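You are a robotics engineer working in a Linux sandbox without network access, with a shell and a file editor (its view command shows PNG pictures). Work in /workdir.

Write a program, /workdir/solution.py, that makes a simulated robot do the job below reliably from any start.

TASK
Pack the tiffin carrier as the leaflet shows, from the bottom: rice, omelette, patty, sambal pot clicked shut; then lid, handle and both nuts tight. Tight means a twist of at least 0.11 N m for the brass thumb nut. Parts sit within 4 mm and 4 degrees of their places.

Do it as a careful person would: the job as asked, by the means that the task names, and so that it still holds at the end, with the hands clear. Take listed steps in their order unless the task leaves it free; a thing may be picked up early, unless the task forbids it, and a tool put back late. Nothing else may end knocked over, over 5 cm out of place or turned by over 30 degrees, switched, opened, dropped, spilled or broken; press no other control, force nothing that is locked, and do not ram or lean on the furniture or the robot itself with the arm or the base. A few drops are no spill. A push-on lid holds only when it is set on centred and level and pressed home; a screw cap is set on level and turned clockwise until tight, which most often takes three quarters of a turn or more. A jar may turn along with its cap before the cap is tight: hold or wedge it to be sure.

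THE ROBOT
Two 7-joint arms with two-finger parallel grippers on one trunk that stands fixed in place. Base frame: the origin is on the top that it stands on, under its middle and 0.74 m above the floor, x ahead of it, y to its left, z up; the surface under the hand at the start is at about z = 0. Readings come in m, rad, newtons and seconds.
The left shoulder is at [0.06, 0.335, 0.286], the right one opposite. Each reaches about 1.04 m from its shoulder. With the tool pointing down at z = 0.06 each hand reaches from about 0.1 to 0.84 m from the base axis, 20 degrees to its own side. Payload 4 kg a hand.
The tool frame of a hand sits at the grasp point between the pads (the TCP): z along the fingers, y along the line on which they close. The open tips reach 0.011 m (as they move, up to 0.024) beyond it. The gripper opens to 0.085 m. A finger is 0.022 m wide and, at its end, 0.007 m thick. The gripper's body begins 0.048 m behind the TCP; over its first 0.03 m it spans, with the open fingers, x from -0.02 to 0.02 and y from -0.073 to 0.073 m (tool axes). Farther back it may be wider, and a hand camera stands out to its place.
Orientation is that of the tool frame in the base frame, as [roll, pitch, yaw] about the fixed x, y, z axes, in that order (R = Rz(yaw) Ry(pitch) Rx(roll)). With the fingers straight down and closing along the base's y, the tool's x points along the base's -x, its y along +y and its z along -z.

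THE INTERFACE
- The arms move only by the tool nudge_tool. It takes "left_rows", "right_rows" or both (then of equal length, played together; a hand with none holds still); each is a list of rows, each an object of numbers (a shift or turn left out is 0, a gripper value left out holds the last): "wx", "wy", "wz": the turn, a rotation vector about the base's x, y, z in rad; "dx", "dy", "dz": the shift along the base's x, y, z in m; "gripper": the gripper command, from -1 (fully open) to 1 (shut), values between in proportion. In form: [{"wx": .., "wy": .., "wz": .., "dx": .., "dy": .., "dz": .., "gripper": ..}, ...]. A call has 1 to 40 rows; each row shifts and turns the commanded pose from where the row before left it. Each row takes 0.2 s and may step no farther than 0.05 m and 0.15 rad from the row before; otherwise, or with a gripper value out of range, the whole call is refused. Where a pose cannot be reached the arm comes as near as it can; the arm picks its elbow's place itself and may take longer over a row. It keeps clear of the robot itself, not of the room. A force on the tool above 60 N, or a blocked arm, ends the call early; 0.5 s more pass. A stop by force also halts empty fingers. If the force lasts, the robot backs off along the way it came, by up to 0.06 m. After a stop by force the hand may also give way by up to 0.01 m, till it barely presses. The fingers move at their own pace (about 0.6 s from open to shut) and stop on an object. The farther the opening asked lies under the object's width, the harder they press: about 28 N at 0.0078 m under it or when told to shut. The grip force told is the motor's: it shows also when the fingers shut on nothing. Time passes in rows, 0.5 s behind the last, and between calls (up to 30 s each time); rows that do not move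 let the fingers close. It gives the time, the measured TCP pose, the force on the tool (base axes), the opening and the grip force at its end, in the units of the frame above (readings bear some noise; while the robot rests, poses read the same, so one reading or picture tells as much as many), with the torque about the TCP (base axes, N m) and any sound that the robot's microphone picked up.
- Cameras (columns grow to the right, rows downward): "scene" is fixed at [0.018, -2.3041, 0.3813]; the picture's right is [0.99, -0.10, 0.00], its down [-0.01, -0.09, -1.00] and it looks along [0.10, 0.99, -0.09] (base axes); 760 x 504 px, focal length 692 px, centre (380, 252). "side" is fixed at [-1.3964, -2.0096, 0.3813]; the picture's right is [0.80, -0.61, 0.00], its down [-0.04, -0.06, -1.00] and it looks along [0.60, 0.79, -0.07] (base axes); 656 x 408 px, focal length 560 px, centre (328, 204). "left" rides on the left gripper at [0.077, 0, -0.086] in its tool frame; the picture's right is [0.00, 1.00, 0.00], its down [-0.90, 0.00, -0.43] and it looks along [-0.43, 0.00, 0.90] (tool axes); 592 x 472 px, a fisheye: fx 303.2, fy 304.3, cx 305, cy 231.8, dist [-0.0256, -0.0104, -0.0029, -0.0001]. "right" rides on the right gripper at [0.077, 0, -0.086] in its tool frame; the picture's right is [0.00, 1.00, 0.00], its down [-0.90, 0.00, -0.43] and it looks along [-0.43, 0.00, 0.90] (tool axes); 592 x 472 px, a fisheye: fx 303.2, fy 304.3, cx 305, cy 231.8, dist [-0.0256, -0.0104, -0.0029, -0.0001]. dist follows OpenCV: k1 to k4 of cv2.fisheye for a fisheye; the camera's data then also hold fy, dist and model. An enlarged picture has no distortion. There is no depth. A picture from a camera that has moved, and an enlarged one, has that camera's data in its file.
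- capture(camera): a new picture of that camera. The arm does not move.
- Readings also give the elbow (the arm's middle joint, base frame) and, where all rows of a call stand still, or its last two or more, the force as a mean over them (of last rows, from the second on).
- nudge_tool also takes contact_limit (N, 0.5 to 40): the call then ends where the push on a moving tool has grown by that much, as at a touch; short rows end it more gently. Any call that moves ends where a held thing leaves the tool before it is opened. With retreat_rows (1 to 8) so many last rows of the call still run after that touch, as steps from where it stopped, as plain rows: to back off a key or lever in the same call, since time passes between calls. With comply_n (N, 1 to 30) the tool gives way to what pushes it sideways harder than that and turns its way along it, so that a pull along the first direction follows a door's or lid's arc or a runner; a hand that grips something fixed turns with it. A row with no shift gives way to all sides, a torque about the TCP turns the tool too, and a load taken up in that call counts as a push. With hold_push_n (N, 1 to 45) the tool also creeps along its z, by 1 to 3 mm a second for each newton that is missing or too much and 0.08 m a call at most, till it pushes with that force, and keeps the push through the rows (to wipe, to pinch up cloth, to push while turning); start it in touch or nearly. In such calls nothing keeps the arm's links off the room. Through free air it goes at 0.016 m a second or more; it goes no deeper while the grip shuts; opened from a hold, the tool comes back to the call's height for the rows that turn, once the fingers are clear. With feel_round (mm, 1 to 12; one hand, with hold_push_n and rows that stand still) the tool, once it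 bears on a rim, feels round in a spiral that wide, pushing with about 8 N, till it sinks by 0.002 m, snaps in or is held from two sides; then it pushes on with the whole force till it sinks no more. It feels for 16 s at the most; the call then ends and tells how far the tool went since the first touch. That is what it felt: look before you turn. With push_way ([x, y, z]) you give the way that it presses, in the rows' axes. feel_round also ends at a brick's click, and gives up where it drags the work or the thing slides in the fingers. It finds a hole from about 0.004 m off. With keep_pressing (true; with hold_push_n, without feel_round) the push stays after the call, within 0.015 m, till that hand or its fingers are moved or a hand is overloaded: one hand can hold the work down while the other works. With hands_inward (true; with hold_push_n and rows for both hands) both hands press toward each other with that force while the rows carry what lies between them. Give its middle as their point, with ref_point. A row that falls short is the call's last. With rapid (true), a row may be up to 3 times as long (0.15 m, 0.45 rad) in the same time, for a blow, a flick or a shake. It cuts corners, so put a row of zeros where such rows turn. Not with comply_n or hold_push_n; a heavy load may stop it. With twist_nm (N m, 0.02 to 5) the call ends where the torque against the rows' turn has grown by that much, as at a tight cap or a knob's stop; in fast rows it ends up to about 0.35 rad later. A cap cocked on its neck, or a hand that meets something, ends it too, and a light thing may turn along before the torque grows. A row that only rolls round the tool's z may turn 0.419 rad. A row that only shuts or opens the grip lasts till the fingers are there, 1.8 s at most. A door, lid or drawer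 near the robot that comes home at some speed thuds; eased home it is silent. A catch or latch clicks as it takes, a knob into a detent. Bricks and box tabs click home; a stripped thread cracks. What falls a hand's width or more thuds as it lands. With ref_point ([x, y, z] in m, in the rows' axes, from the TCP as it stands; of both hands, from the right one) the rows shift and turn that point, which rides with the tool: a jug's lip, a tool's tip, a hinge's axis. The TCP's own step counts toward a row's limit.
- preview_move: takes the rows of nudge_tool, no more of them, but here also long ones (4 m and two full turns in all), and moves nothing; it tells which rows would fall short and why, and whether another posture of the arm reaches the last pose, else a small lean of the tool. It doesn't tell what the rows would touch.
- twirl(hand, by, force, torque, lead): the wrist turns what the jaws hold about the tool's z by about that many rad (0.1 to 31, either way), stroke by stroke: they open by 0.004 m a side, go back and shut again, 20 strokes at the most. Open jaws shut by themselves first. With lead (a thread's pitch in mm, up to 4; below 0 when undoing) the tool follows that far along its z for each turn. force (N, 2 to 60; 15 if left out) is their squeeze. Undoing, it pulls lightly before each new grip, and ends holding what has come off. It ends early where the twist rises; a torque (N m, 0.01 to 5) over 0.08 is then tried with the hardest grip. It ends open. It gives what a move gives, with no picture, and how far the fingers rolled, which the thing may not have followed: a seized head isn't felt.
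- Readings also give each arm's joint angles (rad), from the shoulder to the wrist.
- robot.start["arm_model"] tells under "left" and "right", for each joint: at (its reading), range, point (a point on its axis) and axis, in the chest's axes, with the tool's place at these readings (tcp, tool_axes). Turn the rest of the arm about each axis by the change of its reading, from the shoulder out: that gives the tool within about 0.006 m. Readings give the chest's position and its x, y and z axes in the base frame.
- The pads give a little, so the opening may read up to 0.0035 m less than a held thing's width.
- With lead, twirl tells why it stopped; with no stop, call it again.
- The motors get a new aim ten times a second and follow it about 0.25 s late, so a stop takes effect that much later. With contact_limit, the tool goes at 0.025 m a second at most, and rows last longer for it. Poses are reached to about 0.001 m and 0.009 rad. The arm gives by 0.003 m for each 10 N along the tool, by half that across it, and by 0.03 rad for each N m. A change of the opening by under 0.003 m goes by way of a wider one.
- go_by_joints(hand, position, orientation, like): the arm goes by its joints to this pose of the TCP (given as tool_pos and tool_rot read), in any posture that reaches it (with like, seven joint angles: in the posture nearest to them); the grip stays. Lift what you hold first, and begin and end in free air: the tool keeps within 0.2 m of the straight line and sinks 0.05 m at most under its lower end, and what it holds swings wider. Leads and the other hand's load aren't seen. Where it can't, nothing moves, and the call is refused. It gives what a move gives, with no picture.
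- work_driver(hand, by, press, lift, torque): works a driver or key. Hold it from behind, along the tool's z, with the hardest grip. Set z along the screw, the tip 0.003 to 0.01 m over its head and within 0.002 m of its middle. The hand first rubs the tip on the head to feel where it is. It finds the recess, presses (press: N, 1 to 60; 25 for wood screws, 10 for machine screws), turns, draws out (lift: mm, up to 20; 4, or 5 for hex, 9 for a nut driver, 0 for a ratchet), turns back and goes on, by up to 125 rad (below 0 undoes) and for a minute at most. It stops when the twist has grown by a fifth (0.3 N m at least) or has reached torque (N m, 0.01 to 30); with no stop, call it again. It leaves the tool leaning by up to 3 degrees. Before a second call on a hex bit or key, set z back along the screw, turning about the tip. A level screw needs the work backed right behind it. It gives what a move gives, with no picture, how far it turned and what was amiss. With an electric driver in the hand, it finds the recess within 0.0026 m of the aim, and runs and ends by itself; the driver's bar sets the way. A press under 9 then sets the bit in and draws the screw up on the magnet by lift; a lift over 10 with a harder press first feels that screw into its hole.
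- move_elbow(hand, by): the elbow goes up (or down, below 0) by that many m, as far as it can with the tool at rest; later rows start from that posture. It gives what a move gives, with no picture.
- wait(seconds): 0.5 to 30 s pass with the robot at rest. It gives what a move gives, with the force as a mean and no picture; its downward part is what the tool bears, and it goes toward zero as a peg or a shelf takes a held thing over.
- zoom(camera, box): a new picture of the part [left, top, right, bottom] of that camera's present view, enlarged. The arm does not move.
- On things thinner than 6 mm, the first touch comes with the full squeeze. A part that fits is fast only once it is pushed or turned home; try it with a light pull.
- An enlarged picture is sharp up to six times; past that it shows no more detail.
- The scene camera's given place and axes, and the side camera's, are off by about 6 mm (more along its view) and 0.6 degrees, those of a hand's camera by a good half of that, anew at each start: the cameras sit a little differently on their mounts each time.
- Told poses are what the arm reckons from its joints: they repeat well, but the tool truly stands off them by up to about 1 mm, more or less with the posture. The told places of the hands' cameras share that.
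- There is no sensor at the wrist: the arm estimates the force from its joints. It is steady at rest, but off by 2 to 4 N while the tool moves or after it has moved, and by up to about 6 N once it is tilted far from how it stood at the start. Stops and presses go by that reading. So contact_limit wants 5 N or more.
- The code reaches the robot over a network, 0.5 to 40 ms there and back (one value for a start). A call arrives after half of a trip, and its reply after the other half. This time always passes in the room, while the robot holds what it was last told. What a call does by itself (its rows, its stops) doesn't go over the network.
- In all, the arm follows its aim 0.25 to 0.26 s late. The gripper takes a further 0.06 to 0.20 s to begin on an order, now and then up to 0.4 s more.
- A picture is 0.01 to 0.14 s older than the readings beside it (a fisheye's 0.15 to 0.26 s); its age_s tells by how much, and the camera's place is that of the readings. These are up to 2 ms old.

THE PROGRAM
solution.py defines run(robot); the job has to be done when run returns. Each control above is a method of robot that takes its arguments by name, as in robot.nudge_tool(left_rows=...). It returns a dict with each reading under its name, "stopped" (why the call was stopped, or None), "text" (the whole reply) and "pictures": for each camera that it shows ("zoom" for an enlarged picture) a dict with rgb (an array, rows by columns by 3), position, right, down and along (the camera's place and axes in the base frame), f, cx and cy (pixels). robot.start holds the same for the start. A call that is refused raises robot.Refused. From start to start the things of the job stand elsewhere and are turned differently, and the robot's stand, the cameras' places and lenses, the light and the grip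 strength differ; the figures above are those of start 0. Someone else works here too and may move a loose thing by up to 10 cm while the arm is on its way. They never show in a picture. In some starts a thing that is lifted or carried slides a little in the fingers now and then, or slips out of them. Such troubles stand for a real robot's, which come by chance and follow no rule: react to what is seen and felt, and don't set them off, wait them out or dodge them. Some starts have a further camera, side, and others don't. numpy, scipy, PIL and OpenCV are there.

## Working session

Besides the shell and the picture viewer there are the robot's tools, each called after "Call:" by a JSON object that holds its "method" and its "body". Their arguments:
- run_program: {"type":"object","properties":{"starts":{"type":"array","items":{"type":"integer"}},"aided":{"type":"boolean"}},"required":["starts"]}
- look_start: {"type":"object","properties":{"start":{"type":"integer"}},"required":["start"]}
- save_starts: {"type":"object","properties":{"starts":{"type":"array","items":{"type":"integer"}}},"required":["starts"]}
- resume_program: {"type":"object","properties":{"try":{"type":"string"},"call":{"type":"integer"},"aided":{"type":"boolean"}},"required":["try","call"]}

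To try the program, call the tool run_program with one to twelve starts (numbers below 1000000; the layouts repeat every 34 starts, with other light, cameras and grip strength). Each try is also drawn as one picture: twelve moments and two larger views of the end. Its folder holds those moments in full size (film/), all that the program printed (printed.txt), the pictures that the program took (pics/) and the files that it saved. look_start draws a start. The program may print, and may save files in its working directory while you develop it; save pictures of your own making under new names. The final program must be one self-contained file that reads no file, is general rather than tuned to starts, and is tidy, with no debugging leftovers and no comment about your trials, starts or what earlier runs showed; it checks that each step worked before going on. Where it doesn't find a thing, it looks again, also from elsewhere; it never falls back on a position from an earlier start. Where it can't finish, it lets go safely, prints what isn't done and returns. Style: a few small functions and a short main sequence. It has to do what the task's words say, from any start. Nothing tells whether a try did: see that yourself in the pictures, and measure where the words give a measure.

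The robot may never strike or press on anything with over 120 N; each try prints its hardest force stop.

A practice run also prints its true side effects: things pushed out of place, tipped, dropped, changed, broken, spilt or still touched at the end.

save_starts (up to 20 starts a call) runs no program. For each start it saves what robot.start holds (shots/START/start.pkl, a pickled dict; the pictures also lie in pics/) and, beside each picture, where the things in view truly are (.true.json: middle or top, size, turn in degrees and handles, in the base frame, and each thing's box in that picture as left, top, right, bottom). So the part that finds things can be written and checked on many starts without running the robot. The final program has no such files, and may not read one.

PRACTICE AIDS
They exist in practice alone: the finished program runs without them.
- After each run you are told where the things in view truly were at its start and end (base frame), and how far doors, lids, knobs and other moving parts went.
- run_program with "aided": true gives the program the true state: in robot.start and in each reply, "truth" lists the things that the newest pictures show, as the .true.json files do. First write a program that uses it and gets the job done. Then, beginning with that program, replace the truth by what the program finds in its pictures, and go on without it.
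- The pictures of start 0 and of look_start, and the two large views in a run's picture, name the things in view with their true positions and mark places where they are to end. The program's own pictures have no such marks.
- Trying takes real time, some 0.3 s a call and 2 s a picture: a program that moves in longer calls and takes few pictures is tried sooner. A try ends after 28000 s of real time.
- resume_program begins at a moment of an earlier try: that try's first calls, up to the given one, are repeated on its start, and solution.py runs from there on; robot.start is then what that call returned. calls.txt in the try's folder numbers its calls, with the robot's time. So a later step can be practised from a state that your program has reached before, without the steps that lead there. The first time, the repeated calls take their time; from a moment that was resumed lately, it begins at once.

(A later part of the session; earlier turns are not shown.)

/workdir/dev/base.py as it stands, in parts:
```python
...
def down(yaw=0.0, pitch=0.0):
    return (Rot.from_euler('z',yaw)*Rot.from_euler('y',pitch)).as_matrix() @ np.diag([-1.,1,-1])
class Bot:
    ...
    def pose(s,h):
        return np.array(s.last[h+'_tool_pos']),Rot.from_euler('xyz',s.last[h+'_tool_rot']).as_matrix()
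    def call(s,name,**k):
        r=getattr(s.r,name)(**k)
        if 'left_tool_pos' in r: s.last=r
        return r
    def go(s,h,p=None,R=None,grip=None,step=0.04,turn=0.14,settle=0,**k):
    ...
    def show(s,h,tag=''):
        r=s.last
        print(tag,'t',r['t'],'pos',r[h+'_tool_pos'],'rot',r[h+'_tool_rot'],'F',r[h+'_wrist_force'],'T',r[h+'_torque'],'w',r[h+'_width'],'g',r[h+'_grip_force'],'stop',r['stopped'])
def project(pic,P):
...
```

View /workdir/dev/a.png

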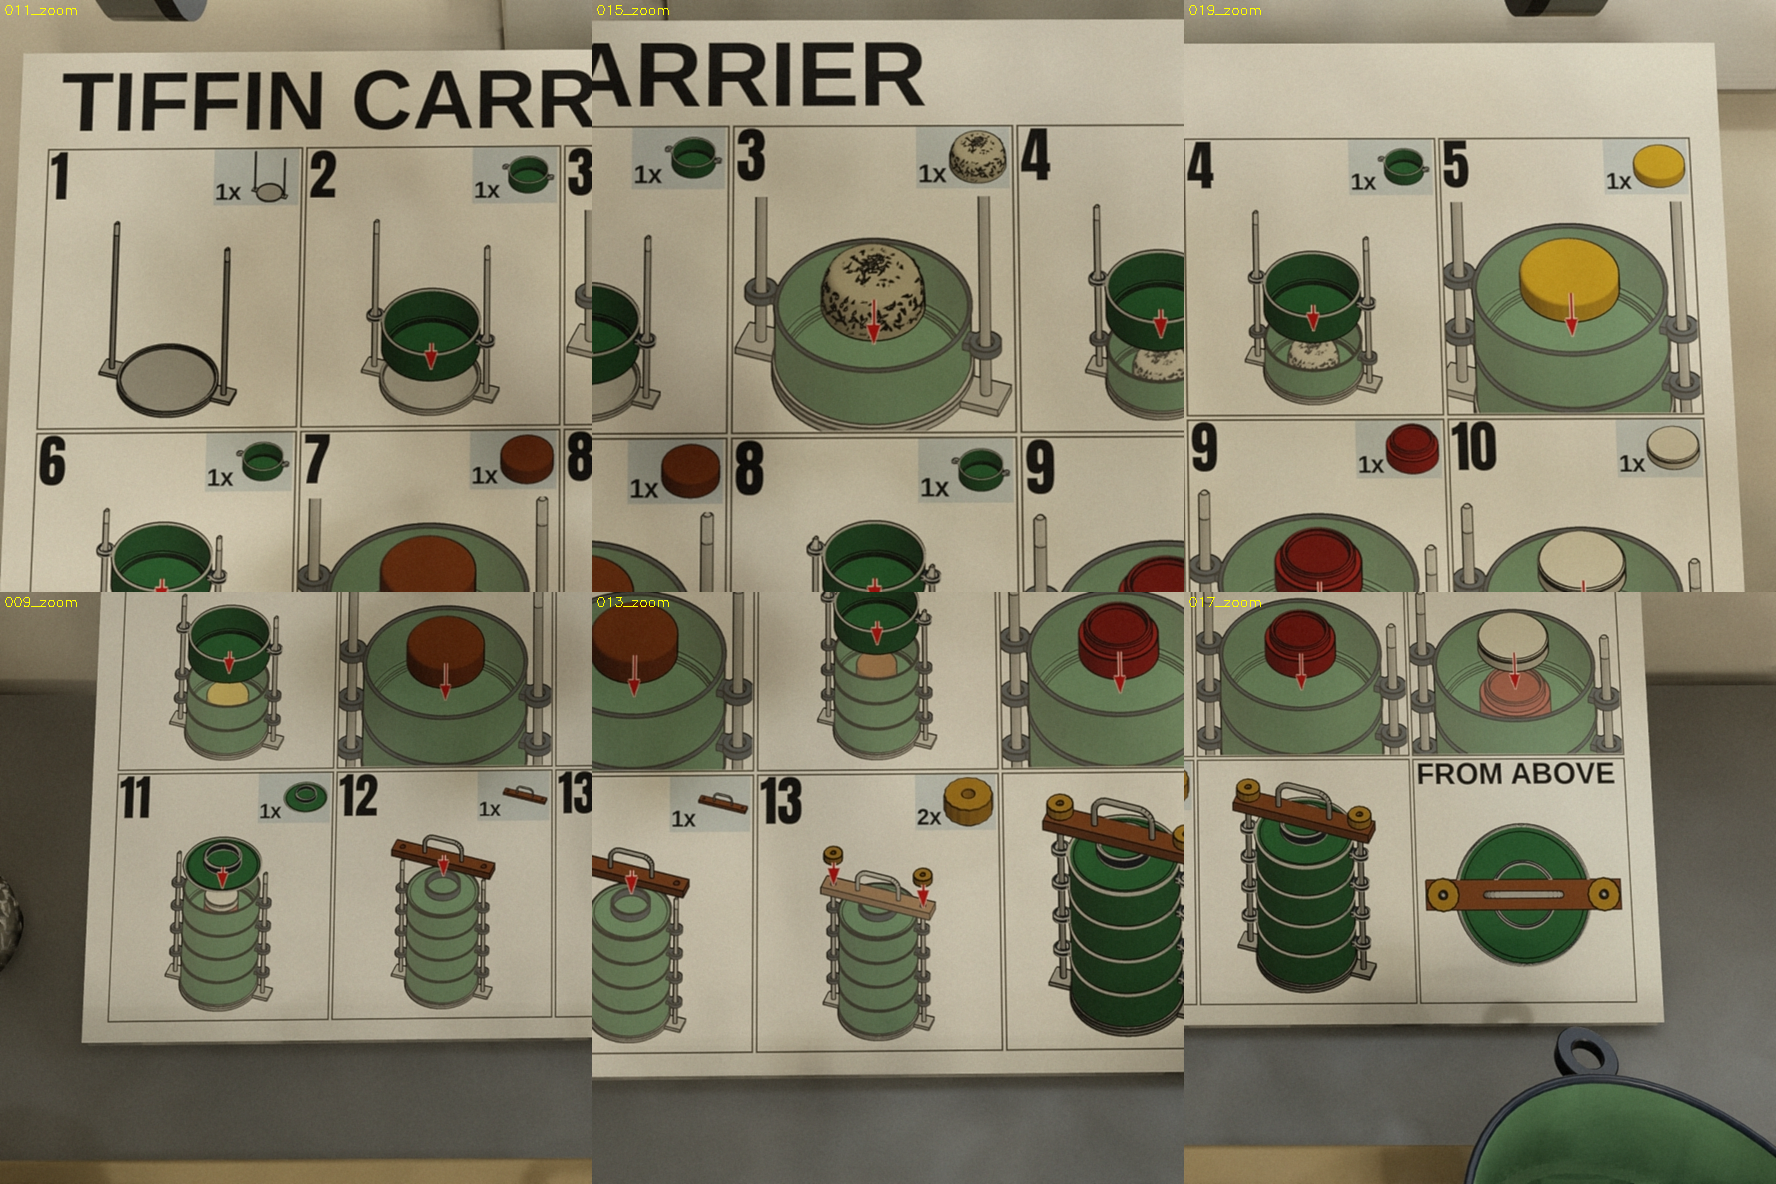

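View /workdir/dev/b.png

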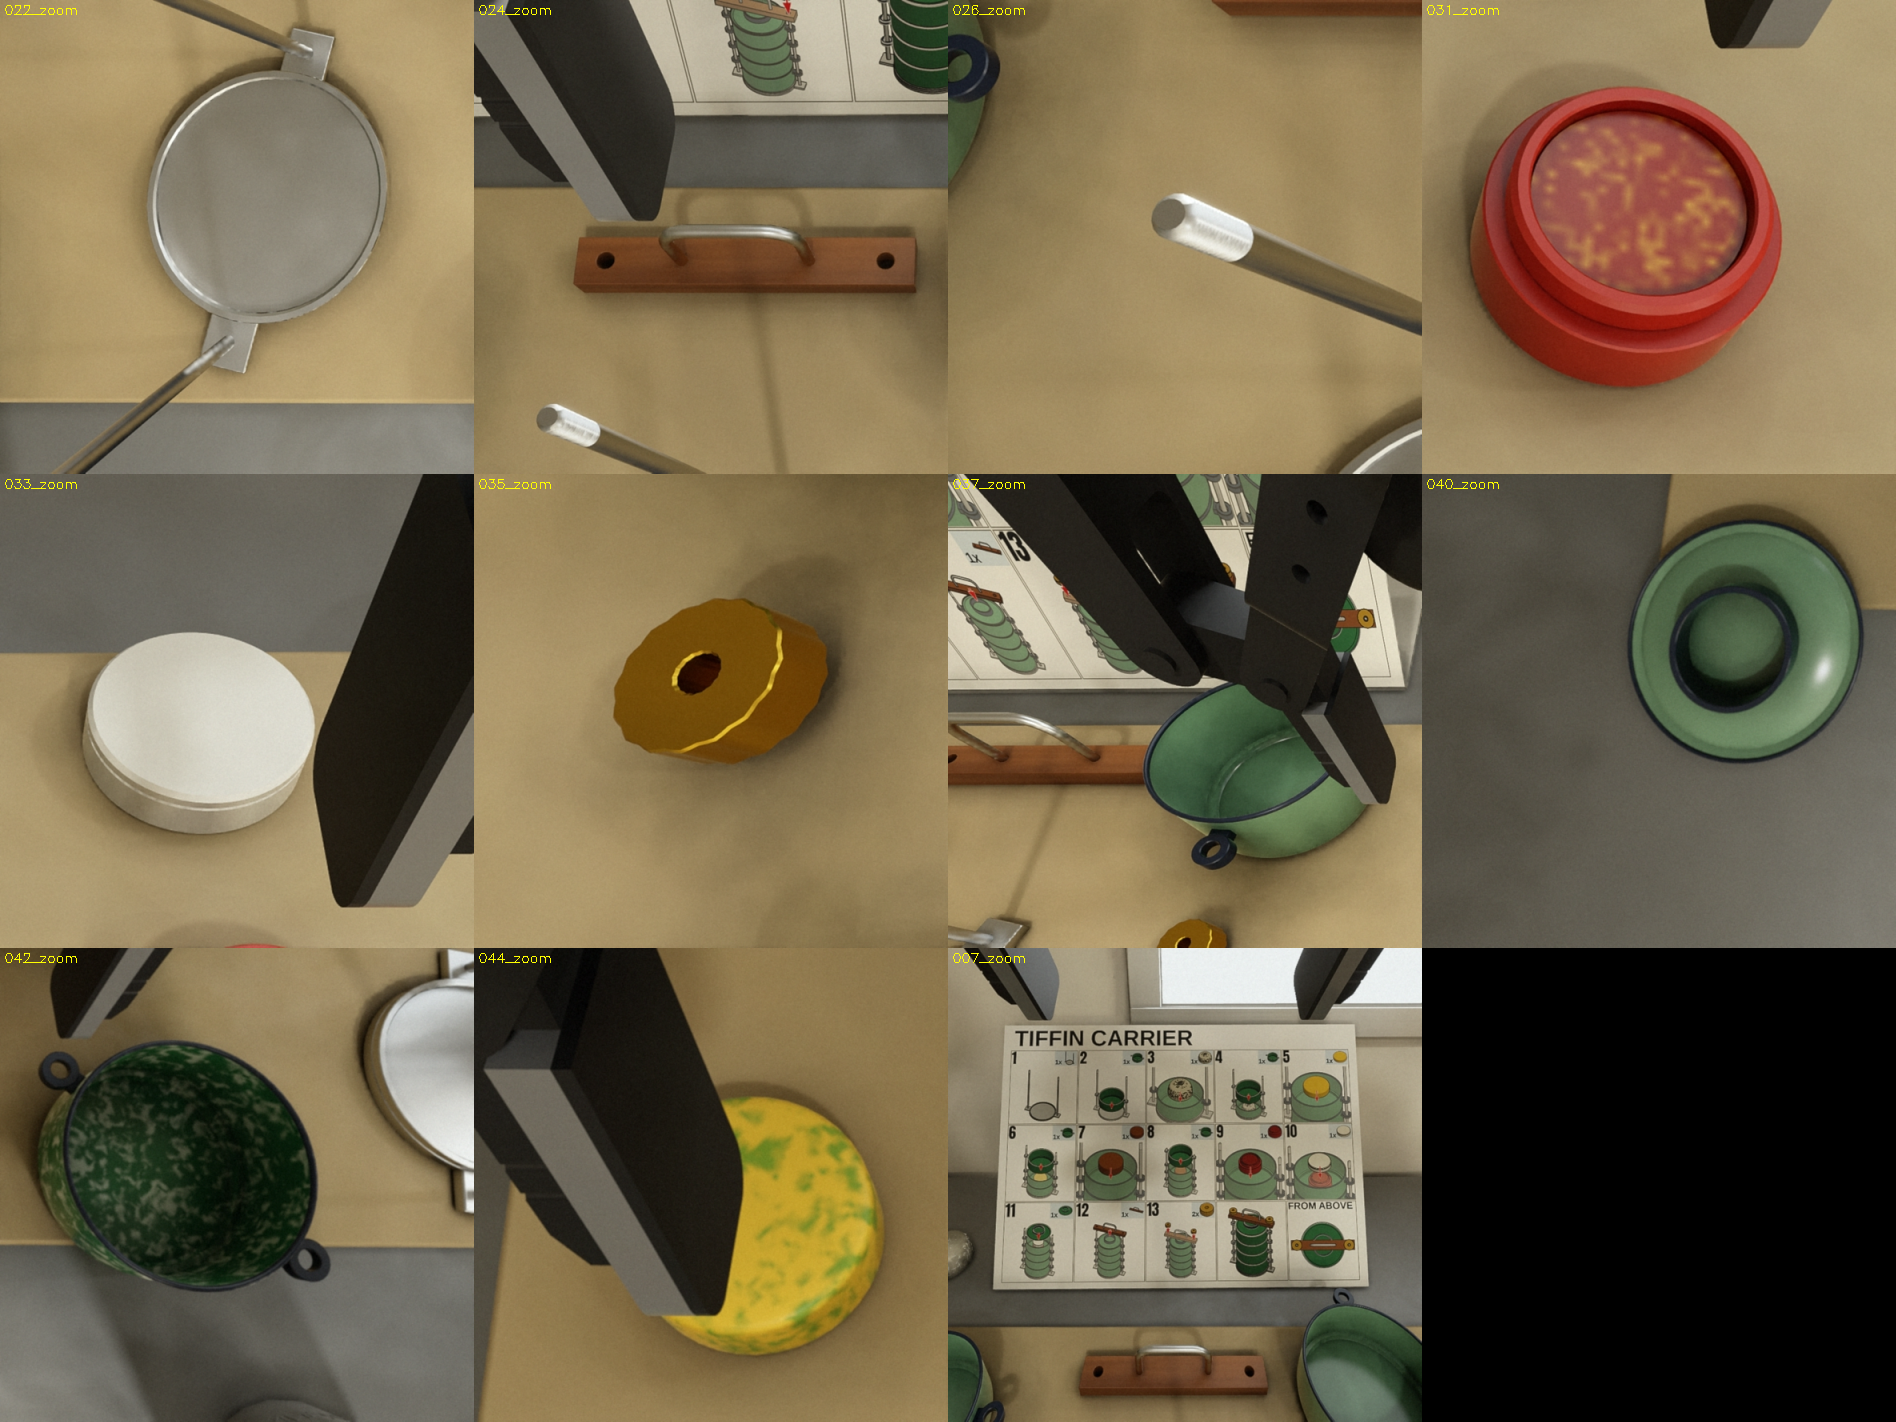

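```bash
cd /workdir; cat >> dev/base.py <<'E'
class Eye:
    """logs pictures together with the tool pose"""
    def __init__(s,b):
        s.b=b; s.log=[]; s.mount={}; s.lens={}
        for h in('left','right'):
            pic=b.r.start['pictures'][h]; p,R=b.pose(h)
            s.lens[h]={k:pic[k] for k in('f','fy','cx','cy','dist')}
    def cam(s,h):
        p,R=s.b.pose(h); a=np.arcsin(0.4335)
        A=R@np.array([[0,1,0],[-np.cos(a),0,-np.sin(a)],[-np.sin(a),0,np.cos(a)]]).T
        return dict(s.lens[h],position=p+R@[.077,0,-.086],right=A[:,0],down=A[:,1],along=A[:,2])
    def keep(s,h,pic,tag,truth):
        e=dict(pic); e['rgb']=cv2.imencode('.png',pic['rgb'][...,::-1])[1]
        e.update(hand=h,tag=tag,tool=s.b.pose(h),q=s.b.last[h+'_joint angles'],width=s.b.last[h+'_width'],truth=truth)
        s.log.append(e); return pic
    def wide(s,h,tag=''):
        r=s.b.r.capture(camera=h); return s.keep(h,r['pictures'][h],tag,r.get('truth'))
    def zoom(s,h,P,half,tag=''):
        u,v=project(s.cam(h),P); u=np.clip(u,half,592-half); v=np.clip(v,half,472-half)
        r=s.b.r.zoom(camera=h,box=[int(u-half),int(v-half),int(u+half),int(v+half)])
        return s.keep(h,r['pictures']['zoom'],tag,r.get('truth'))
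    def save(s): pickle.dump(s.log,open('log.pkl','wb'))
def rz(a): return Rot.from_euler('z',a).as_matrix()
E
cat > dev/ex2.py <<'E'
def run(robot):
    b=Bot(robot); e=Eye(b)
    T={t['name']:t for t in robot.start['truth']} if isinstance(robot.start['truth'],list) else None
    print(type(robot.start['truth']), list(T))
    L=np.array(T['tiffin leaflet']['centre'])
    for h,sg in(('left',1),('right',-1)):
        b.go(h,[0.35,sg*0.55,0.36],down())
    for h,sg in(('left',1),('right',-1)):
        for k,(p,R,rolls) in enumerate((([0.44,L[1]+sg*0.05,0.34],down(-sg*0.2,-0.6),(0,1.2,2.4,3.6)),([0.30,L[1]+sg*0.2,0.42],down(-sg*0.6,-0.7),(0,1.6,3.2)),([0.50,L[1],0.30],down(0,-0.1),(0,)))):
            b.go(h,p,R); 
            for a in rolls:
                if a: b.go(h,p,R@rz((a-rolls[1]/2))); b.go(h,p,R@rz(a))
                b.call('wait',seconds=1.0); b.show(h,f'{k} {a}'); print(b.last[h+'_joint angles'],b.last.get(h+" joints allow a turn about the tool's z of"))
                e.wide(h,'cal'); e.zoom(h,L,130,'cal')
            for a in rolls[::-1][1:]: b.go(h,p,R@rz(a))
        b.go(h,[0.28,L[1]+sg*0.33,0.33],down(0,0)); b.go(h,[0.28,L[1]+sg*0.33,0.2],down(0,0.4))
        for g in(-1,0,1):
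            b.go(h,grip=g,settle=5); b.call('wait',seconds=0.5); b.show(h,'grip')
            e.wide(h,'finger'); p,R=b.pose(h); w=b.last[h+'_width']/2
            for s_ in((1,-1) if g<1 else (0,)):
                e.zoom(h,p+R@[0.0,s_*(w+0.008),-0.01],80,'finger')
        b.go(h,[0.35,sg*0.55,0.36],down(),grip=-1)
    e.save()
E
cat dev/base.py dev/ex2.py > solution.py
```

```text
(no output)
```

Call:
{"method": "run_program", "body": {"starts": [4,13,19], "aided": true}}

```text
start 4: the program ran to its end; ended at 129 s after 120 calls; force stops 0; side effects: none; picture: runs/004_start4/film.png
truly, at the start (base frame, m): tiffin frame middle [0.247, 0.039, 0.119], turned 142.0 degrees; enamel tin middle [0.185, 0.219, 0.031], turned -10.0 degrees; enamel tin middle [0.413, 0.212, 0.031], turned -90.0 degrees; enamel tin middle [0.139, -0.16, 0.027], turned 144.0 degrees; enamel tin middle [0.534, -0.294, 0.028], turned -79.0 degrees; rice mound middle [0.16, 0.364, 0.02], turned 157.0 degrees; spring onion omelette middle [0.16, 0.529, 0.009], turned 108.0 degrees; potato patty middle [0.173, -0.39, 0.017], turned -106.0 degrees; sambal pot middle [0.408, -0.259, 0.02], turned -19.0 degrees; enamel lid middle [0.487, 0.423, 0.02], turned -14.0 degrees; carrying handle middle [0.453, 0.012, 0.032], turned -90.0 degrees; sambal pot lid middle [0.413, -0.141, 0.014], turned -110.0 degrees; brass thumb nut middle [0.356, -0.47, 0.008], turned -88.0 degrees; brass thumb nut middle [0.342, -0.252, 0.016], turned -60.0 degrees; beige prep board middle [0.338, 0.012, 0.004], turned -90.0 degrees; tiffin leaflet middle [0.623, 0.032, 0.133], turned -92.0 degrees
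truly, at the end (base frame, m): tiffin frame middle [0.247, 0.039, 0.119], turned 142.0 degrees; enamel tin middle [0.185, 0.219, 0.031], turned -10.0 degrees; enamel tin middle [0.413, 0.212, 0.031], turned -90.0 degrees; enamel tin middle [0.139, -0.16, 0.027], turned 144.0 degrees; enamel tin middle [0.534, -0.294, 0.028], turned -79.0 degrees; rice mound middle [0.16, 0.364, 0.02], turned 157.0 degrees; spring onion omelette middle [0.16, 0.529, 0.009], turned 108.0 degrees; potato patty middle [0.173, -0.39, 0.017], turned -106.0 degrees; sambal pot middle [0.408, -0.259, 0.02], turned -19.0 degrees; enamel lid middle [0.487, 0.423, 0.02], turned -14.0 degrees; carrying handle middle [0.453, 0.012, 0.032], turned -90.0 degrees; sambal pot lid middle [0.413, -0.141, 0.014], turned -110.0 degrees; brass thumb nut middle [0.356, -0.47, 0.008], turned -88.0 degrees; brass thumb nut middle [0.342, -0.252, 0.016], turned -60.0 degrees
7, 0.0323, 0.3003] rot [3.14, 0.101, 3.14] F [0.0, 0.4, 1.8] T [-0.09, 0.06, 0.02] w 0.0852 g 0.0 stop None
[-2.082, -0.602, -2.251, 1.229, -0.431, 1.412, 2.906] None
grip t 52.6 pos [0.2796, 0.3612, 0.2001] rot [-3.14, -0.401, 3.14] F [-1.9, 1.4, 0.6] T [-0.28, -0.12, 0.1] w 0.0852 g 0.0 stop None
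grip t 55.9 pos [0.2796, 0.3611, 0.2001] rot [-3.14, -0.401, 3.14] F [-1.9, 1.4, 0.6] T [-0.28, -0.19, 0.13] w 0.0424 g 0.1 stop None
grip t 59.2 pos [0.2796, 0.3611, 0.2001] rot [-3.14, -0.401, 3.14] F [-1.7, 1.2, 0.5] T [-0.29, -0.14, 0.18] w 0.0 g 32.7 stop None
0 0 t 66.8 pos [0.4401, -0.019, 0.3394] rot [-3.14, 0.602, -2.941] F [1.6, 1.3, -0.6] T [-0.09, 0.23, -0.06] w 0.0852 g 0.1 stop None
[1.749, 0.155, 0.962, 1.826, 0.312, 0.752, 2.34] None
0 1.2 t 72.3 pos [0.4397, -0.0168, 0.34] rot [2.578, 0.209, 2.085] F [1.1, -1.4, -2.3] T [0.28, 0.1, 0.23] w 0.0852 g 0.1 stop None
[1.941, 0.225, 1.241, 1.819, 0.14, 0.738, 1.304] None
0 2.4 t 77.0 pos [0.4397, -0.0179, 0.3397] rot [2.71, -0.427, 1.042] F [1.0, 0.4, -2.6] T [-0.01, -0.11, -0.03] w 0.0852 g 0.1 stop None
[2.065, 0.379, 1.548, 1.826, -0.215, 0.747, 0.435] None
0 3.6 t 81.6 pos [0.4402, -0.0174, 0.3403] rot [-2.847, -0.536, -0.335] F [-0.2, -1.2, -0.2] T [0.2, 0.03, -0.01] w 0.0852 g 0.1 stop None
[2.04, 0.623, 1.798, 1.829, -0.653, 0.887, -0.374] None
1 0 t 92.3 pos [0.3, -0.1679, 0.4192] rot [-3.138, 0.705, -2.538] F [-0.3, -1.8, -1.3] T [0.25, -0.05, 0.15] w 0.0852 g 0.1 stop None
[1.749, -0.691, 0.309, 2.1, 0.75, 1.262, 2.213] None
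1 1.6 t 97.3 pos [0.3, -0.1683, 0.4202] rot [2.442, -0.021, 2.152] F [-0.5, 2.6, -1.6] T [-0.25, -0.11, -0.28] w 0.0852 g 0.1 stop None
[1.216, -0.604, 0.206, 2.089, 0.44, 1.018, 1.025] None
1 3.2 t 102.4 pos [0.3, -0.1682, 0.4195] rot [-3.093, -0.7, 0.529] F [-1.4, 2.0, -0.4] T [-0.31, -0.12, -0.2] w 0.0852 g 0.1 stop None
[0.644, -0.564, 0.03, 2.089, 0.026, 0.915, -0.073] None
2 0 t 112.7 pos [0.501, 0.0322, 0.3003] rot [3.14, 0.099, 3.138] F [-1.0, -0.7, -1.3] T [0.13, 0.0, -0.06] w 0.0852 g 0.1 stop None
[1.166, 0.702, 0.969, 1.094, -0.529, 1.501, 2.793] None
grip t 120.0 pos [0.2797, -0.2976, 0.2005] rot [-3.138, -0.399, 3.136] F [0.4, -2.3, -0.3] T [0.55, 0.05, -0.17] w 0.0852 g 0.1 stop None
grip t 123.2 pos [0.2797, -0.2976, 0.2005] rot [-3.138, -0.399, 3.136] F [-0.1, -2.4, -0.3] T [0.57, -0.04, -0.16] w 0.0424 g 0.1 stop None
grip t 126.5 pos [0.2797, -0.2976, 0.2004] rot [-3.138, -0.399, 3.136] F [-0.5, -2.1, 0.0] T [0.54, -0.01, -0.08] w 0.0 g 33.0 stop None

start 13: the program ran to its end; ended at 131 s after 120 calls; force stops 0; side effects: none; picture: runs/004_start13/film.png
truly, at the start (base frame, m): tiffin frame middle [0.28, 0.066, 0.119], turned 97.0 degrees; enamel tin middle [0.2, 0.224, 0.031], turned 180.0 degrees; enamel tin middle [0.415, 0.246, 0.031], turned 9.0 degrees; enamel tin middle [0.184, -0.199, 0.031], turned -157.0 degrees; enamel tin middle [0.413, -0.188, 0.031], turned -90.0 degrees; rice mound middle [0.314, 0.51, 0.016], turned 156.0 degrees; spring onion omelette middle [0.259, 0.392, 0.017], turned -135.0 degrees; potato patty middle [0.156, -0.505, 0.011], turned 139.0 degrees; sambal pot middle [0.367, -0.511, 0.012], turned 159.0 degrees; enamel lid middle [0.614, 0.362, 0.012], turned -3.0 degrees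; carrying handle middle [0.453, 0.012, 0.032], turned -90.0 degrees; sambal pot lid middle [0.297, -0.364, 0.014], turned -96.0 degrees; brass thumb nut middle [0.179, -0.323, 0.016], turned 91.0 degrees; brass thumb nut middle [0.621, -0.373, 0.008], turned 113.0 degrees; beige prep board middle [0.338, 0.012, 0.004], turned -90.0 degrees; tiffin leaflet middle [0.625, -0.026, 0.133], turned -92.0 degrees
truly, at the end (base frame, m): tiffin frame middle [0.28, 0.066, 0.119], turned 97.0 degrees; enamel tin middle [0.2, 0.224, 0.031], turned 180.0 degrees; enamel tin middle [0.415, 0.246, 0.031], turned 9.0 degrees; enamel tin middle [0.184, -0.199, 0.031], turned -157.0 degrees; enamel tin middle [0.413, -0.188, 0.031], turned -90.0 degrees; rice mound middle [0.314, 0.51, 0.016], turned 156.0 degrees; spring onion omelette middle [0.259, 0.392, 0.017], turned -135.0 degrees; potato patty middle [0.156, -0.505, 0.011], turned 139.0 degrees; sambal pot middle [0.367, -0.511, 0.012], turned 159.0 degrees; enamel lid middle [0.614, 0.362, 0.012], turned -3.0 degrees; carrying handle middle [0.453, 0.012, 0.032], turned -90.0 degrees; sambal pot lid middle [0.297, -0.364, 0.014], turned -96.0 degrees; brass thumb nut middle [0.179, -0.323, 0.016], turned 91.0 degrees; brass thumb nut middle [0.621, -0.373, 0.008], turned 113.0 degrees; beige prep board middle [0.338, 0.012, 0.004], turned -90.0 degrees
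61, 0.3002] rot [-3.136, 0.105, 3.136] F [-2.2, 0.7, -1.1] T [-0.2, -0.38, -0.19] w 0.0853 g 0.0 stop None
[0.213, 0.887, -1.342, 1.073, 0.967, 1.681, 1.901] None
grip t 55.7 pos [0.2799, 0.304, 0.1997] rot [-3.141, -0.398, -3.134] F [-1.6, 1.6, 0.6] T [-0.29, -0.29, 0.06] w 0.0853 g 0.0 stop None
grip t 58.9 pos [0.28, 0.304, 0.1996] rot [-3.141, -0.398, -3.134] F [-1.2, 2.1, 0.9] T [-0.35, -0.25, 0.11] w 0.0424 g 0.0 stop None
grip t 62.2 pos [0.28, 0.304, 0.1996] rot [-3.141, -0.398, -3.134] F [-1.0, 1.8, 0.5] T [-0.31, -0.21, 0.09] w 0.0 g 21.4 stop None
0 0 t 69.4 pos [0.441, -0.0763, 0.3402] rot [3.14, 0.6, -2.939] F [0.6, -2.0, -1.7] T [0.21, -0.08, 0.17] w 0.0853 g 0.1 stop None
[1.705, -0.003, 0.916, 1.934, 0.478, 0.749, 2.279] None
0 1.2 t 74.8 pos [0.4394, -0.0767, 0.3397] rot [2.569, 0.204, 2.082] F [-0.7, -0.5, -0.3] T [-0.06, -0.16, 0.02] w 0.0853 g 0.1 stop None
[1.648, -0.007, 0.852, 1.941, 0.49, 0.747, 1.063] None
0 2.4 t 79.4 pos [0.4402, -0.0765, 0.3402] rot [2.707, -0.436, 1.037] F [0.5, -0.1, -0.6] T [-0.04, -0.06, 0.11] w 0.0853 g 0.1 stop None
[1.59, -0.003, 0.794, 1.937, 0.489, 0.747, -0.14] None
0 3.6 t 84.0 pos [0.4404, -0.0757, 0.3404] rot [-2.845, -0.537, -0.337] F [-1.3, -0.3, -0.8] T [0.03, -0.26, -0.02] w 0.0853 g 0.0 stop None
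[1.543, 0.0, 0.744, 1.934, 0.49, 0.749, -1.337] None
1 0 t 94.3 pos [0.2996, -0.2258, 0.4197] rot [-3.14, 0.701, -2.547] F [0.3, -1.6, -2.0] T [0.28, -0.2, 0.16] w 0.0853 g 0.0 stop None
[1.443, -0.785, 0.281, 2.107, 0.604, 1.216, 2.512] None
1 1.6 t 99.3 pos [0.3, -0.2258, 0.4205] rot [2.445, -0.019, 2.147] F [-0.4, -0.2, 0.0] T [0.08, -0.21, 0.08] w 0.0853 g 0.0 stop None
[0.866, -0.679, 0.237, 2.098, 0.195, 1.011, 1.471] None
1 3.2 t 104.3 pos [0.3, -0.2264, 0.4197] rot [-3.088, -0.698, 0.52] F [0.1, 0.0, -0.2] T [-0.07, 0.0, 0.05] w 0.0853 g 0.1 stop None
[0.274, -0.614, 0.115, 2.098, -0.253, 1.025, 0.443] None
2 0 t 114.2 pos [0.5003, -0.0264, 0.3001] rot [3.14, 0.096, 3.14] F [0.6, 0.5, 0.9] T [-0.04, 0.05, 0.03] w 0.0853 g 0.1 stop None
[1.122, 0.592, 0.906, 1.253, -0.431, 1.41, 2.862] None
grip t 121.6 pos [0.2805, -0.3557, 0.2002] rot [-3.138, -0.407, 3.137] F [0.4, -0.1, 1.8] T [0.14, -0.19, -0.15] w 0.0853 g 0.0 stop None
grip t 124.8 pos [0.2804, -0.3557, 0.2002] rot [-3.138, -0.407, 3.137] F [0.2, -0.3, 1.8] T [0.16, -0.22, -0.11] w 0.0424 g 0.0 stop None
grip t 128.1 pos [0.2804, -0.3557, 0.2002] rot [-3.138, -0.407, 3.137] F [0.4, -0.2, 1.6] T [0.13, -0.16, -0.14] w 0.0 g 27.5 stop None

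start 19: the program ran to its end; ended at 130 s after 120 calls; force stops 0; side effects: none; picture: runs/004_start19/film.png
truly, at the start (base frame, m): tiffin frame middle [0.277, 0.009, 0.119], turned -75.0 degrees; enamel tin middle [0.222, 0.201, 0.031], turned 25.0 degrees; enamel tin middle [0.413, 0.212, 0.031], turned -90.0 degrees; enamel tin middle [0.134, -0.178, 0.027], turned -154.0 degrees; enamel tin middle [0.413, -0.188, 0.031], turned -90.0 degrees; rice mound middle [0.159, 0.356, 0.02], turned -23.0 degrees; spring onion omelette middle [0.301, 0.461, 0.017], turned -139.0 degrees; potato patty middle [0.46, -0.459, 0.015], turned -92.0 degrees; sambal pot middle [0.369, -0.315, 0.02], turned -33.0 degrees; enamel lid middle [0.516, 0.411, 0.017], turned -89.0 degrees; carrying handle middle [0.443, -0.015, 0.032], turned -68.0 degrees; sambal pot lid middle [0.168, -0.47, 0.006], turned -125.0 degrees; brass thumb nut middle [0.447, -0.39, 0.016], turned 71.0 degrees; brass thumb nut middle [0.25, -0.312, 0.016], turned 55.0 degrees; tiffin leaflet middle [0.623, 0.001, 0.133], turned -87.0 degrees; beige prep board middle [0.338, 0.012, 0.004], turned -90.0 degrees
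truly, at the end (base frame, m): tiffin frame middle [0.277, 0.009, 0.119], turned -75.0 degrees; enamel tin middle [0.222, 0.201, 0.031], turned 25.0 degrees; enamel tin middle [0.413, 0.212, 0.031], turned -90.0 degrees; enamel tin middle [0.134, -0.178, 0.027], turned -154.0 degrees; enamel tin middle [0.413, -0.188, 0.031], turned -90.0 degrees; rice mound middle [0.159, 0.356, 0.02], turned -23.0 degrees; spring onion omelette middle [0.301, 0.461, 0.017], turned -139.0 degrees; potato patty middle [0.46, -0.459, 0.015], turned -92.0 degrees; sambal pot middle [0.369, -0.315, 0.02], turned -33.0 degrees; enamel lid middle [0.516, 0.411, 0.017], turned -89.0 degrees; carrying handle middle [0.443, -0.015, 0.032], turned -68.0 degrees; sambal pot lid middle [0.168, -0.47, 0.006], turned -125.0 degrees; brass thumb nut middle [0.447, -0.39, 0.016], turned 71.0 degrees; brass thumb nut middle [0.25, -0.312, 0.016], turned 55.0 degrees; beige prep board middle [0.338, 0.012, 0.004], turned -90.0 degrees
7, 0.0014, 0.3011] rot [-3.141, 0.101, 3.138] F [0.5, -1.9, 1.1] T [0.21, 0.16, 0.22] w 0.0853 g 0.1 stop None
[0.14, 0.843, -1.319, 1.143, 0.909, 1.644, 1.925] None
grip t 55.3 pos [0.2809, 0.3305, 0.1996] rot [-3.138, -0.405, 3.138] F [-1.1, 0.7, -0.4] T [-0.21, -0.07, 0.25] w 0.0853 g 0.1 stop None
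grip t 58.5 pos [0.2809, 0.3305, 0.1996] rot [-3.138, -0.405, 3.138] F [-0.9, 0.8, 0.4] T [-0.21, -0.05, 0.26] w 0.0433 g 0.1 stop None
grip t 61.8 pos [0.2809, 0.3306, 0.1995] rot [-3.138, -0.405, 3.138] F [-0.7, 0.6, -0.5] T [-0.17, 0.02, 0.27] w 0.0 g 24.6 stop None
0 0 t 68.1 pos [0.4405, -0.0507, 0.3398] rot [-3.14, 0.602, -2.941] F [-0.8, -1.9, 0.2] T [0.06, 0.1, 0.18] w 0.0853 g 0.1 stop None
[1.719, 0.068, 0.925, 1.888, 0.415, 0.747, 2.293] None
0 1.2 t 73.5 pos [0.4403, -0.0491, 0.3396] rot [2.568, 0.208, 2.087] F [0.2, -1.2, 1.3] T [-0.03, 0.11, 0.28] w 0.0853 g 0.0 stop None
[1.866, 0.075, 1.089, 1.895, 0.387, 0.73, 1.126] None
0 2.4 t 78.2 pos [0.4401, -0.0493, 0.3404] rot [2.709, -0.433, 1.041] F [0.4, -1.4, 0.7] T [-0.03, 0.04, 0.42] w 0.0853 g 0.1 stop None
[2.046, 0.113, 1.321, 1.892, 0.291, 0.719, 0.017] None
0 3.6 t 82.8 pos [0.4397, -0.0489, 0.34] rot [-2.854, -0.529, -0.339] F [-1.9, -0.6, 1.6] T [0.04, -0.1, 0.29] w 0.0853 g 0.1 stop None
[2.15, 0.295, 1.618, 1.883, -0.096, 0.716, -0.82] None
1 0 t 93.2 pos [0.2996, -0.1994, 0.4199] rot [3.142, 0.703, -2.545] F [-0.2, -0.2, 1.8] T [-0.16, 0.04, 0.15] w 0.0853 g 0.1 stop None
[1.676, -0.763, 0.286, 2.105, 0.719, 1.293, 2.293] None
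1 1.6 t 98.2 pos [0.2999, -0.1987, 0.4199] rot [2.435, -0.019, 2.153] F [-0.2, -1.3, 2.6] T [0.0, 0.22, 0.36] w 0.0853 g 0.0 stop None
[1.1, -0.665, 0.223, 2.105, 0.365, 1.016, 1.189] None
1 3.2 t 103.2 pos [0.3002, -0.1987, 0.4198] rot [-3.093, -0.7, 0.527] F [-2.5, -2.2, -0.3] T [0.2, -0.34, 0.24] w 0.0853 g 0.1 stop None
[0.513, -0.602, 0.082, 2.096, -0.079, 0.955, 0.138] None
2 0 t 113.4 pos [0.5002, 0.0009, 0.3001] rot [-3.132, 0.101, 3.136] F [-0.7, -0.7, -0.7] T [-0.11, -0.15, 0.17] w 0.0853 g 0.0 stop None
[1.155, 0.649, 0.946, 1.178, -0.473, 1.456, 2.826] None
grip t 120.9 pos [0.28, -0.3284, 0.1998] rot [3.14, -0.401, 3.136] F [2.3, -1.2, -0.3] T [0.19, 0.33, -0.01] w 0.0853 g 0.1 stop None
grip t 124.1 pos [0.2801, -0.3285, 0.1996] rot [3.14, -0.401, 3.136] F [1.7, -1.2, -0.7] T [0.21, 0.26, 0.01] w 0.0424 g 0.1 stop None
grip t 127.5 pos [0.2801, -0.3286, 0.1995] rot [3.14, -0.401, 3.136] F [1.4, -1.7, -0.9] T [0.2, 0.24, 0.03] w 0.0 g 24.7 stop None
```

```bash
cd /workdir; ls runs runs/*start4; cut -c1-250 runs/*start4/printed.txt
```

```text
runs:
003_start0
004_start13
004_start19
004_start4

runs/004_start4:
calls.txt
film
film.png
log.pkl
pics
printed.txt
solution.py
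<class 'list'> ['tiffin frame', 'enamel tin', 'rice mound', 'spring onion omelette', 'potato patty', 'sambal pot', 'enamel lid', 'carrying handle', 'sambal pot lid', 'brass thumb nut', 'beige prep board', 'tiffin leaflet']
0 0 t 12.3 pos [0.4407, 0.0828, 0.3401] rot [3.138, 0.595, 2.939] F [-0.2, 2.6, 1.4] T [-0.23, -0.01, -0.06] w 0.0852 g 0.1 stop None
[-1.295, -0.082, -1.948, 1.89, 0.288, 0.705, 2.496] None
0 1.2 t 16.8 pos [0.4392, 0.0802, 0.3416] rot [2.696, 0.44, 2.112] F [0.3, 1.7, 2.4] T [-0.14, 0.14, 0.01] w 0.0852 g 0.0 stop None
[-1.848, -0.024, -2.573, 1.913, 0.449, 0.716, 3.075] None
0 2.4 t 19.9 pos [0.4392, 0.0802, 0.3416] rot [2.696, 0.44, 2.112] F [0.2, 1.8, 2.4] T [-0.15, 0.12, 0.01] w 0.0852 g 0.1 stop None
[-1.848, -0.024, -2.573, 1.913, 0.449, 0.716, 3.075] None
0 3.6 t 22.9 pos [0.4392, 0.0802, 0.3416] rot [2.696, 0.44, 2.112] F [0.2, 1.8, 2.4] T [-0.13, 0.12, 0.02] w 0.0852 g 0.2 stop None
[-1.848, -0.024, -2.573, 1.913, 0.449, 0.716, 3.075] None
1 0 t 29.6 pos [0.2998, 0.2324, 0.4198] rot [-3.14, 0.702, 2.545] F [-0.1, -0.4, 1.8] T [0.22, -0.08, 0.12] w 0.0852 g 0.0 stop None
[-1.785, 0.77, -2.766, 2.089, 0.56, 1.141, 2.681] None
1 1.6 t 33.8 pos [0.3033, 0.2369, 0.4181] rot [2.99, 0.674, 2.341] F [0.7, 0.0, 2.4] T [0.2, 0.07, 0.02] w 0.0852 g 0.0 stop None
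[-1.798, 0.756, -2.763, 2.084, 0.567, 1.15, 2.845] None
1 3.2 t 39.0 pos [0.3046, 0.227, 0.4168] rot [2.801, 0.609, 2.04] F [-0.4, 2.0, 1.9] T [0.13, -0.06, 0.02] w 0.0852 g 0.0 stop None
[-1.693, 0.745, -2.765, 2.087, 0.635, 1.18, 2.978] None
2 0 t 45.6 pos [0.4997, 0.0323, 0.3003] rot [3.14, 0.101, 3.14] F [0.0, 0.4, 1.8] T [-0.09, 0.06, 0.02] w 0.0852 g 0.0 stop None
[-2.082, -0.602, -2.251, 1.229, -0.431, 1.412, 2.906] None
grip t 52.6 pos [0.2796, 0.3612, 0.2001] rot [-3.14, -0.401, 3.14] F [-1.9, 1.4, 0.6] T [-0.28, -0.12, 0.1] w 0.0852 g 0.0 stop None
grip t 55.9 pos [0.2796, 0.3611, 0.2001] rot [-3.14, -0.401, 3.14] F [-1.9, 1.4, 0.6] T [-0.28, -0.19, 0.13] w 0.0424 g 0.1 stop None
grip t 59.2 pos [0.2796, 0.3611, 0.2001] rot [-3.14, -0.401, 3.14] F [-1.7, 1.2, 0.5] T [-0.29, -0.14, 0.18] w 0.0 g 32.7 stop None
0 0 t 66.8 pos [0.4401, -0.019, 0.3394] rot [-3.14, 0.602, -2.941] F [1.6, 1.3, -0.6] T [-0.09, 0.23, -0.06] w 0.0852 g 0.1 stop None
[1.749, 0.155, 0.962, 1.826, 0.312, 0.752, 2.34] None
0 1.2 t 72.3 pos [0.4397, -0.0168, 0.34] rot [2.578, 0.209, 2.085] F [1.1, -1.4, -2.3] T [0.28, 0.1, 0.23] w 0.0852 g 0.1 stop None
[1.941, 0.225, 1.241, 1.819, 0.14, 0.738, 1.304] None
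0 2.4 t 77.0 pos [0.4397, -0.0179, 0.3397] rot [2.71, -0.427, 1.042] F [1.0, 0.4, -2.6] T [-0.01, -0.11, -0.03] w 0.0852 g 0.1 stop None
[2.065, 0.379, 1.548, 1.826, -0.215, 0.747, 0.435] None
0 3.6 t 81.6 pos [0.4402, -0.0174, 0.3403] rot [-2.847, -0.536, -0.335] F [-0.2, -1.2, -0.2] T [0.2, 0.03, -0.01] w 0.0852 g 0.1 stop None
[2.04, 0.623, 1.798, 1.829, -0.653, 0.887, -0.374] None
1 0 t 92.3 pos [0.3, -0.1679, 0.4192] rot [-3.138, 0.705, -2.538] F [-0.3, -1.8, -1.3] T [0.25, -0.05, 0.15] w 0.0852 g 0.1 stop None
[1.749, -0.691, 0.309, 2.1, 0.75, 1.262, 2.213] None
1 1.6 t 97.3 pos [0.3, -0.1683, 0.4202] rot [2.442, -0.021, 2.152] F [-0.5, 2.6, -1.6] T [-0.25, -0.11, -0.28] w 0.0852 g 0.1 stop None
[1.216, -0.604, 0.206, 2.089, 0.44, 1.018, 1.025] None
1 3.2 t 102.4 pos [0.3, -0.1682, 0.4195] rot [-3.093, -0.7, 0.529] F [-1.4, 2.0, -0.4] T [-0.31, -0.12, -0.2] w 0.0852 g 0.1 stop None
[0.644, -0.564, 0.03, 2.089, 0.026, 0.915, -0.073] None
2 0 t 112.7 pos [0.501, 0.0322, 0.3003] rot [3.14, 0.099, 3.138] F [-1.0, -0.7, -1.3] T [0.13, 0.0, -0.06] w 0.0852 g 0.1 stop None
[1.166, 0.702, 0.969, 1.094, -0.529, 1.501, 2.793] None
grip t 120.0 pos [0.2797, -0.2976, 0.2005] rot [-3.138, -0.399, 3.136] F [0.4, -2.3, -0.3] T [0.55, 0.05, -0.17] w 0.0852 g 0.1 stop None
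grip t 123.2 pos [0.2797, -0.2976, 0.2005] rot [-3.138, -0.399, 3.136] F [-0.1, -2.4, -0.3] T [0.57, -0.04, -0.16] w 0.0424 g 0.1 stop None
grip t 126.5 pos [0.2797, -0.2976, 0.2004] rot [-3.138, -0.399, 3.136] F [-0.5, -2.1, 0.0] T [0.54, -0.01, -0.08] w 0.0 g 33.0 stop None
```

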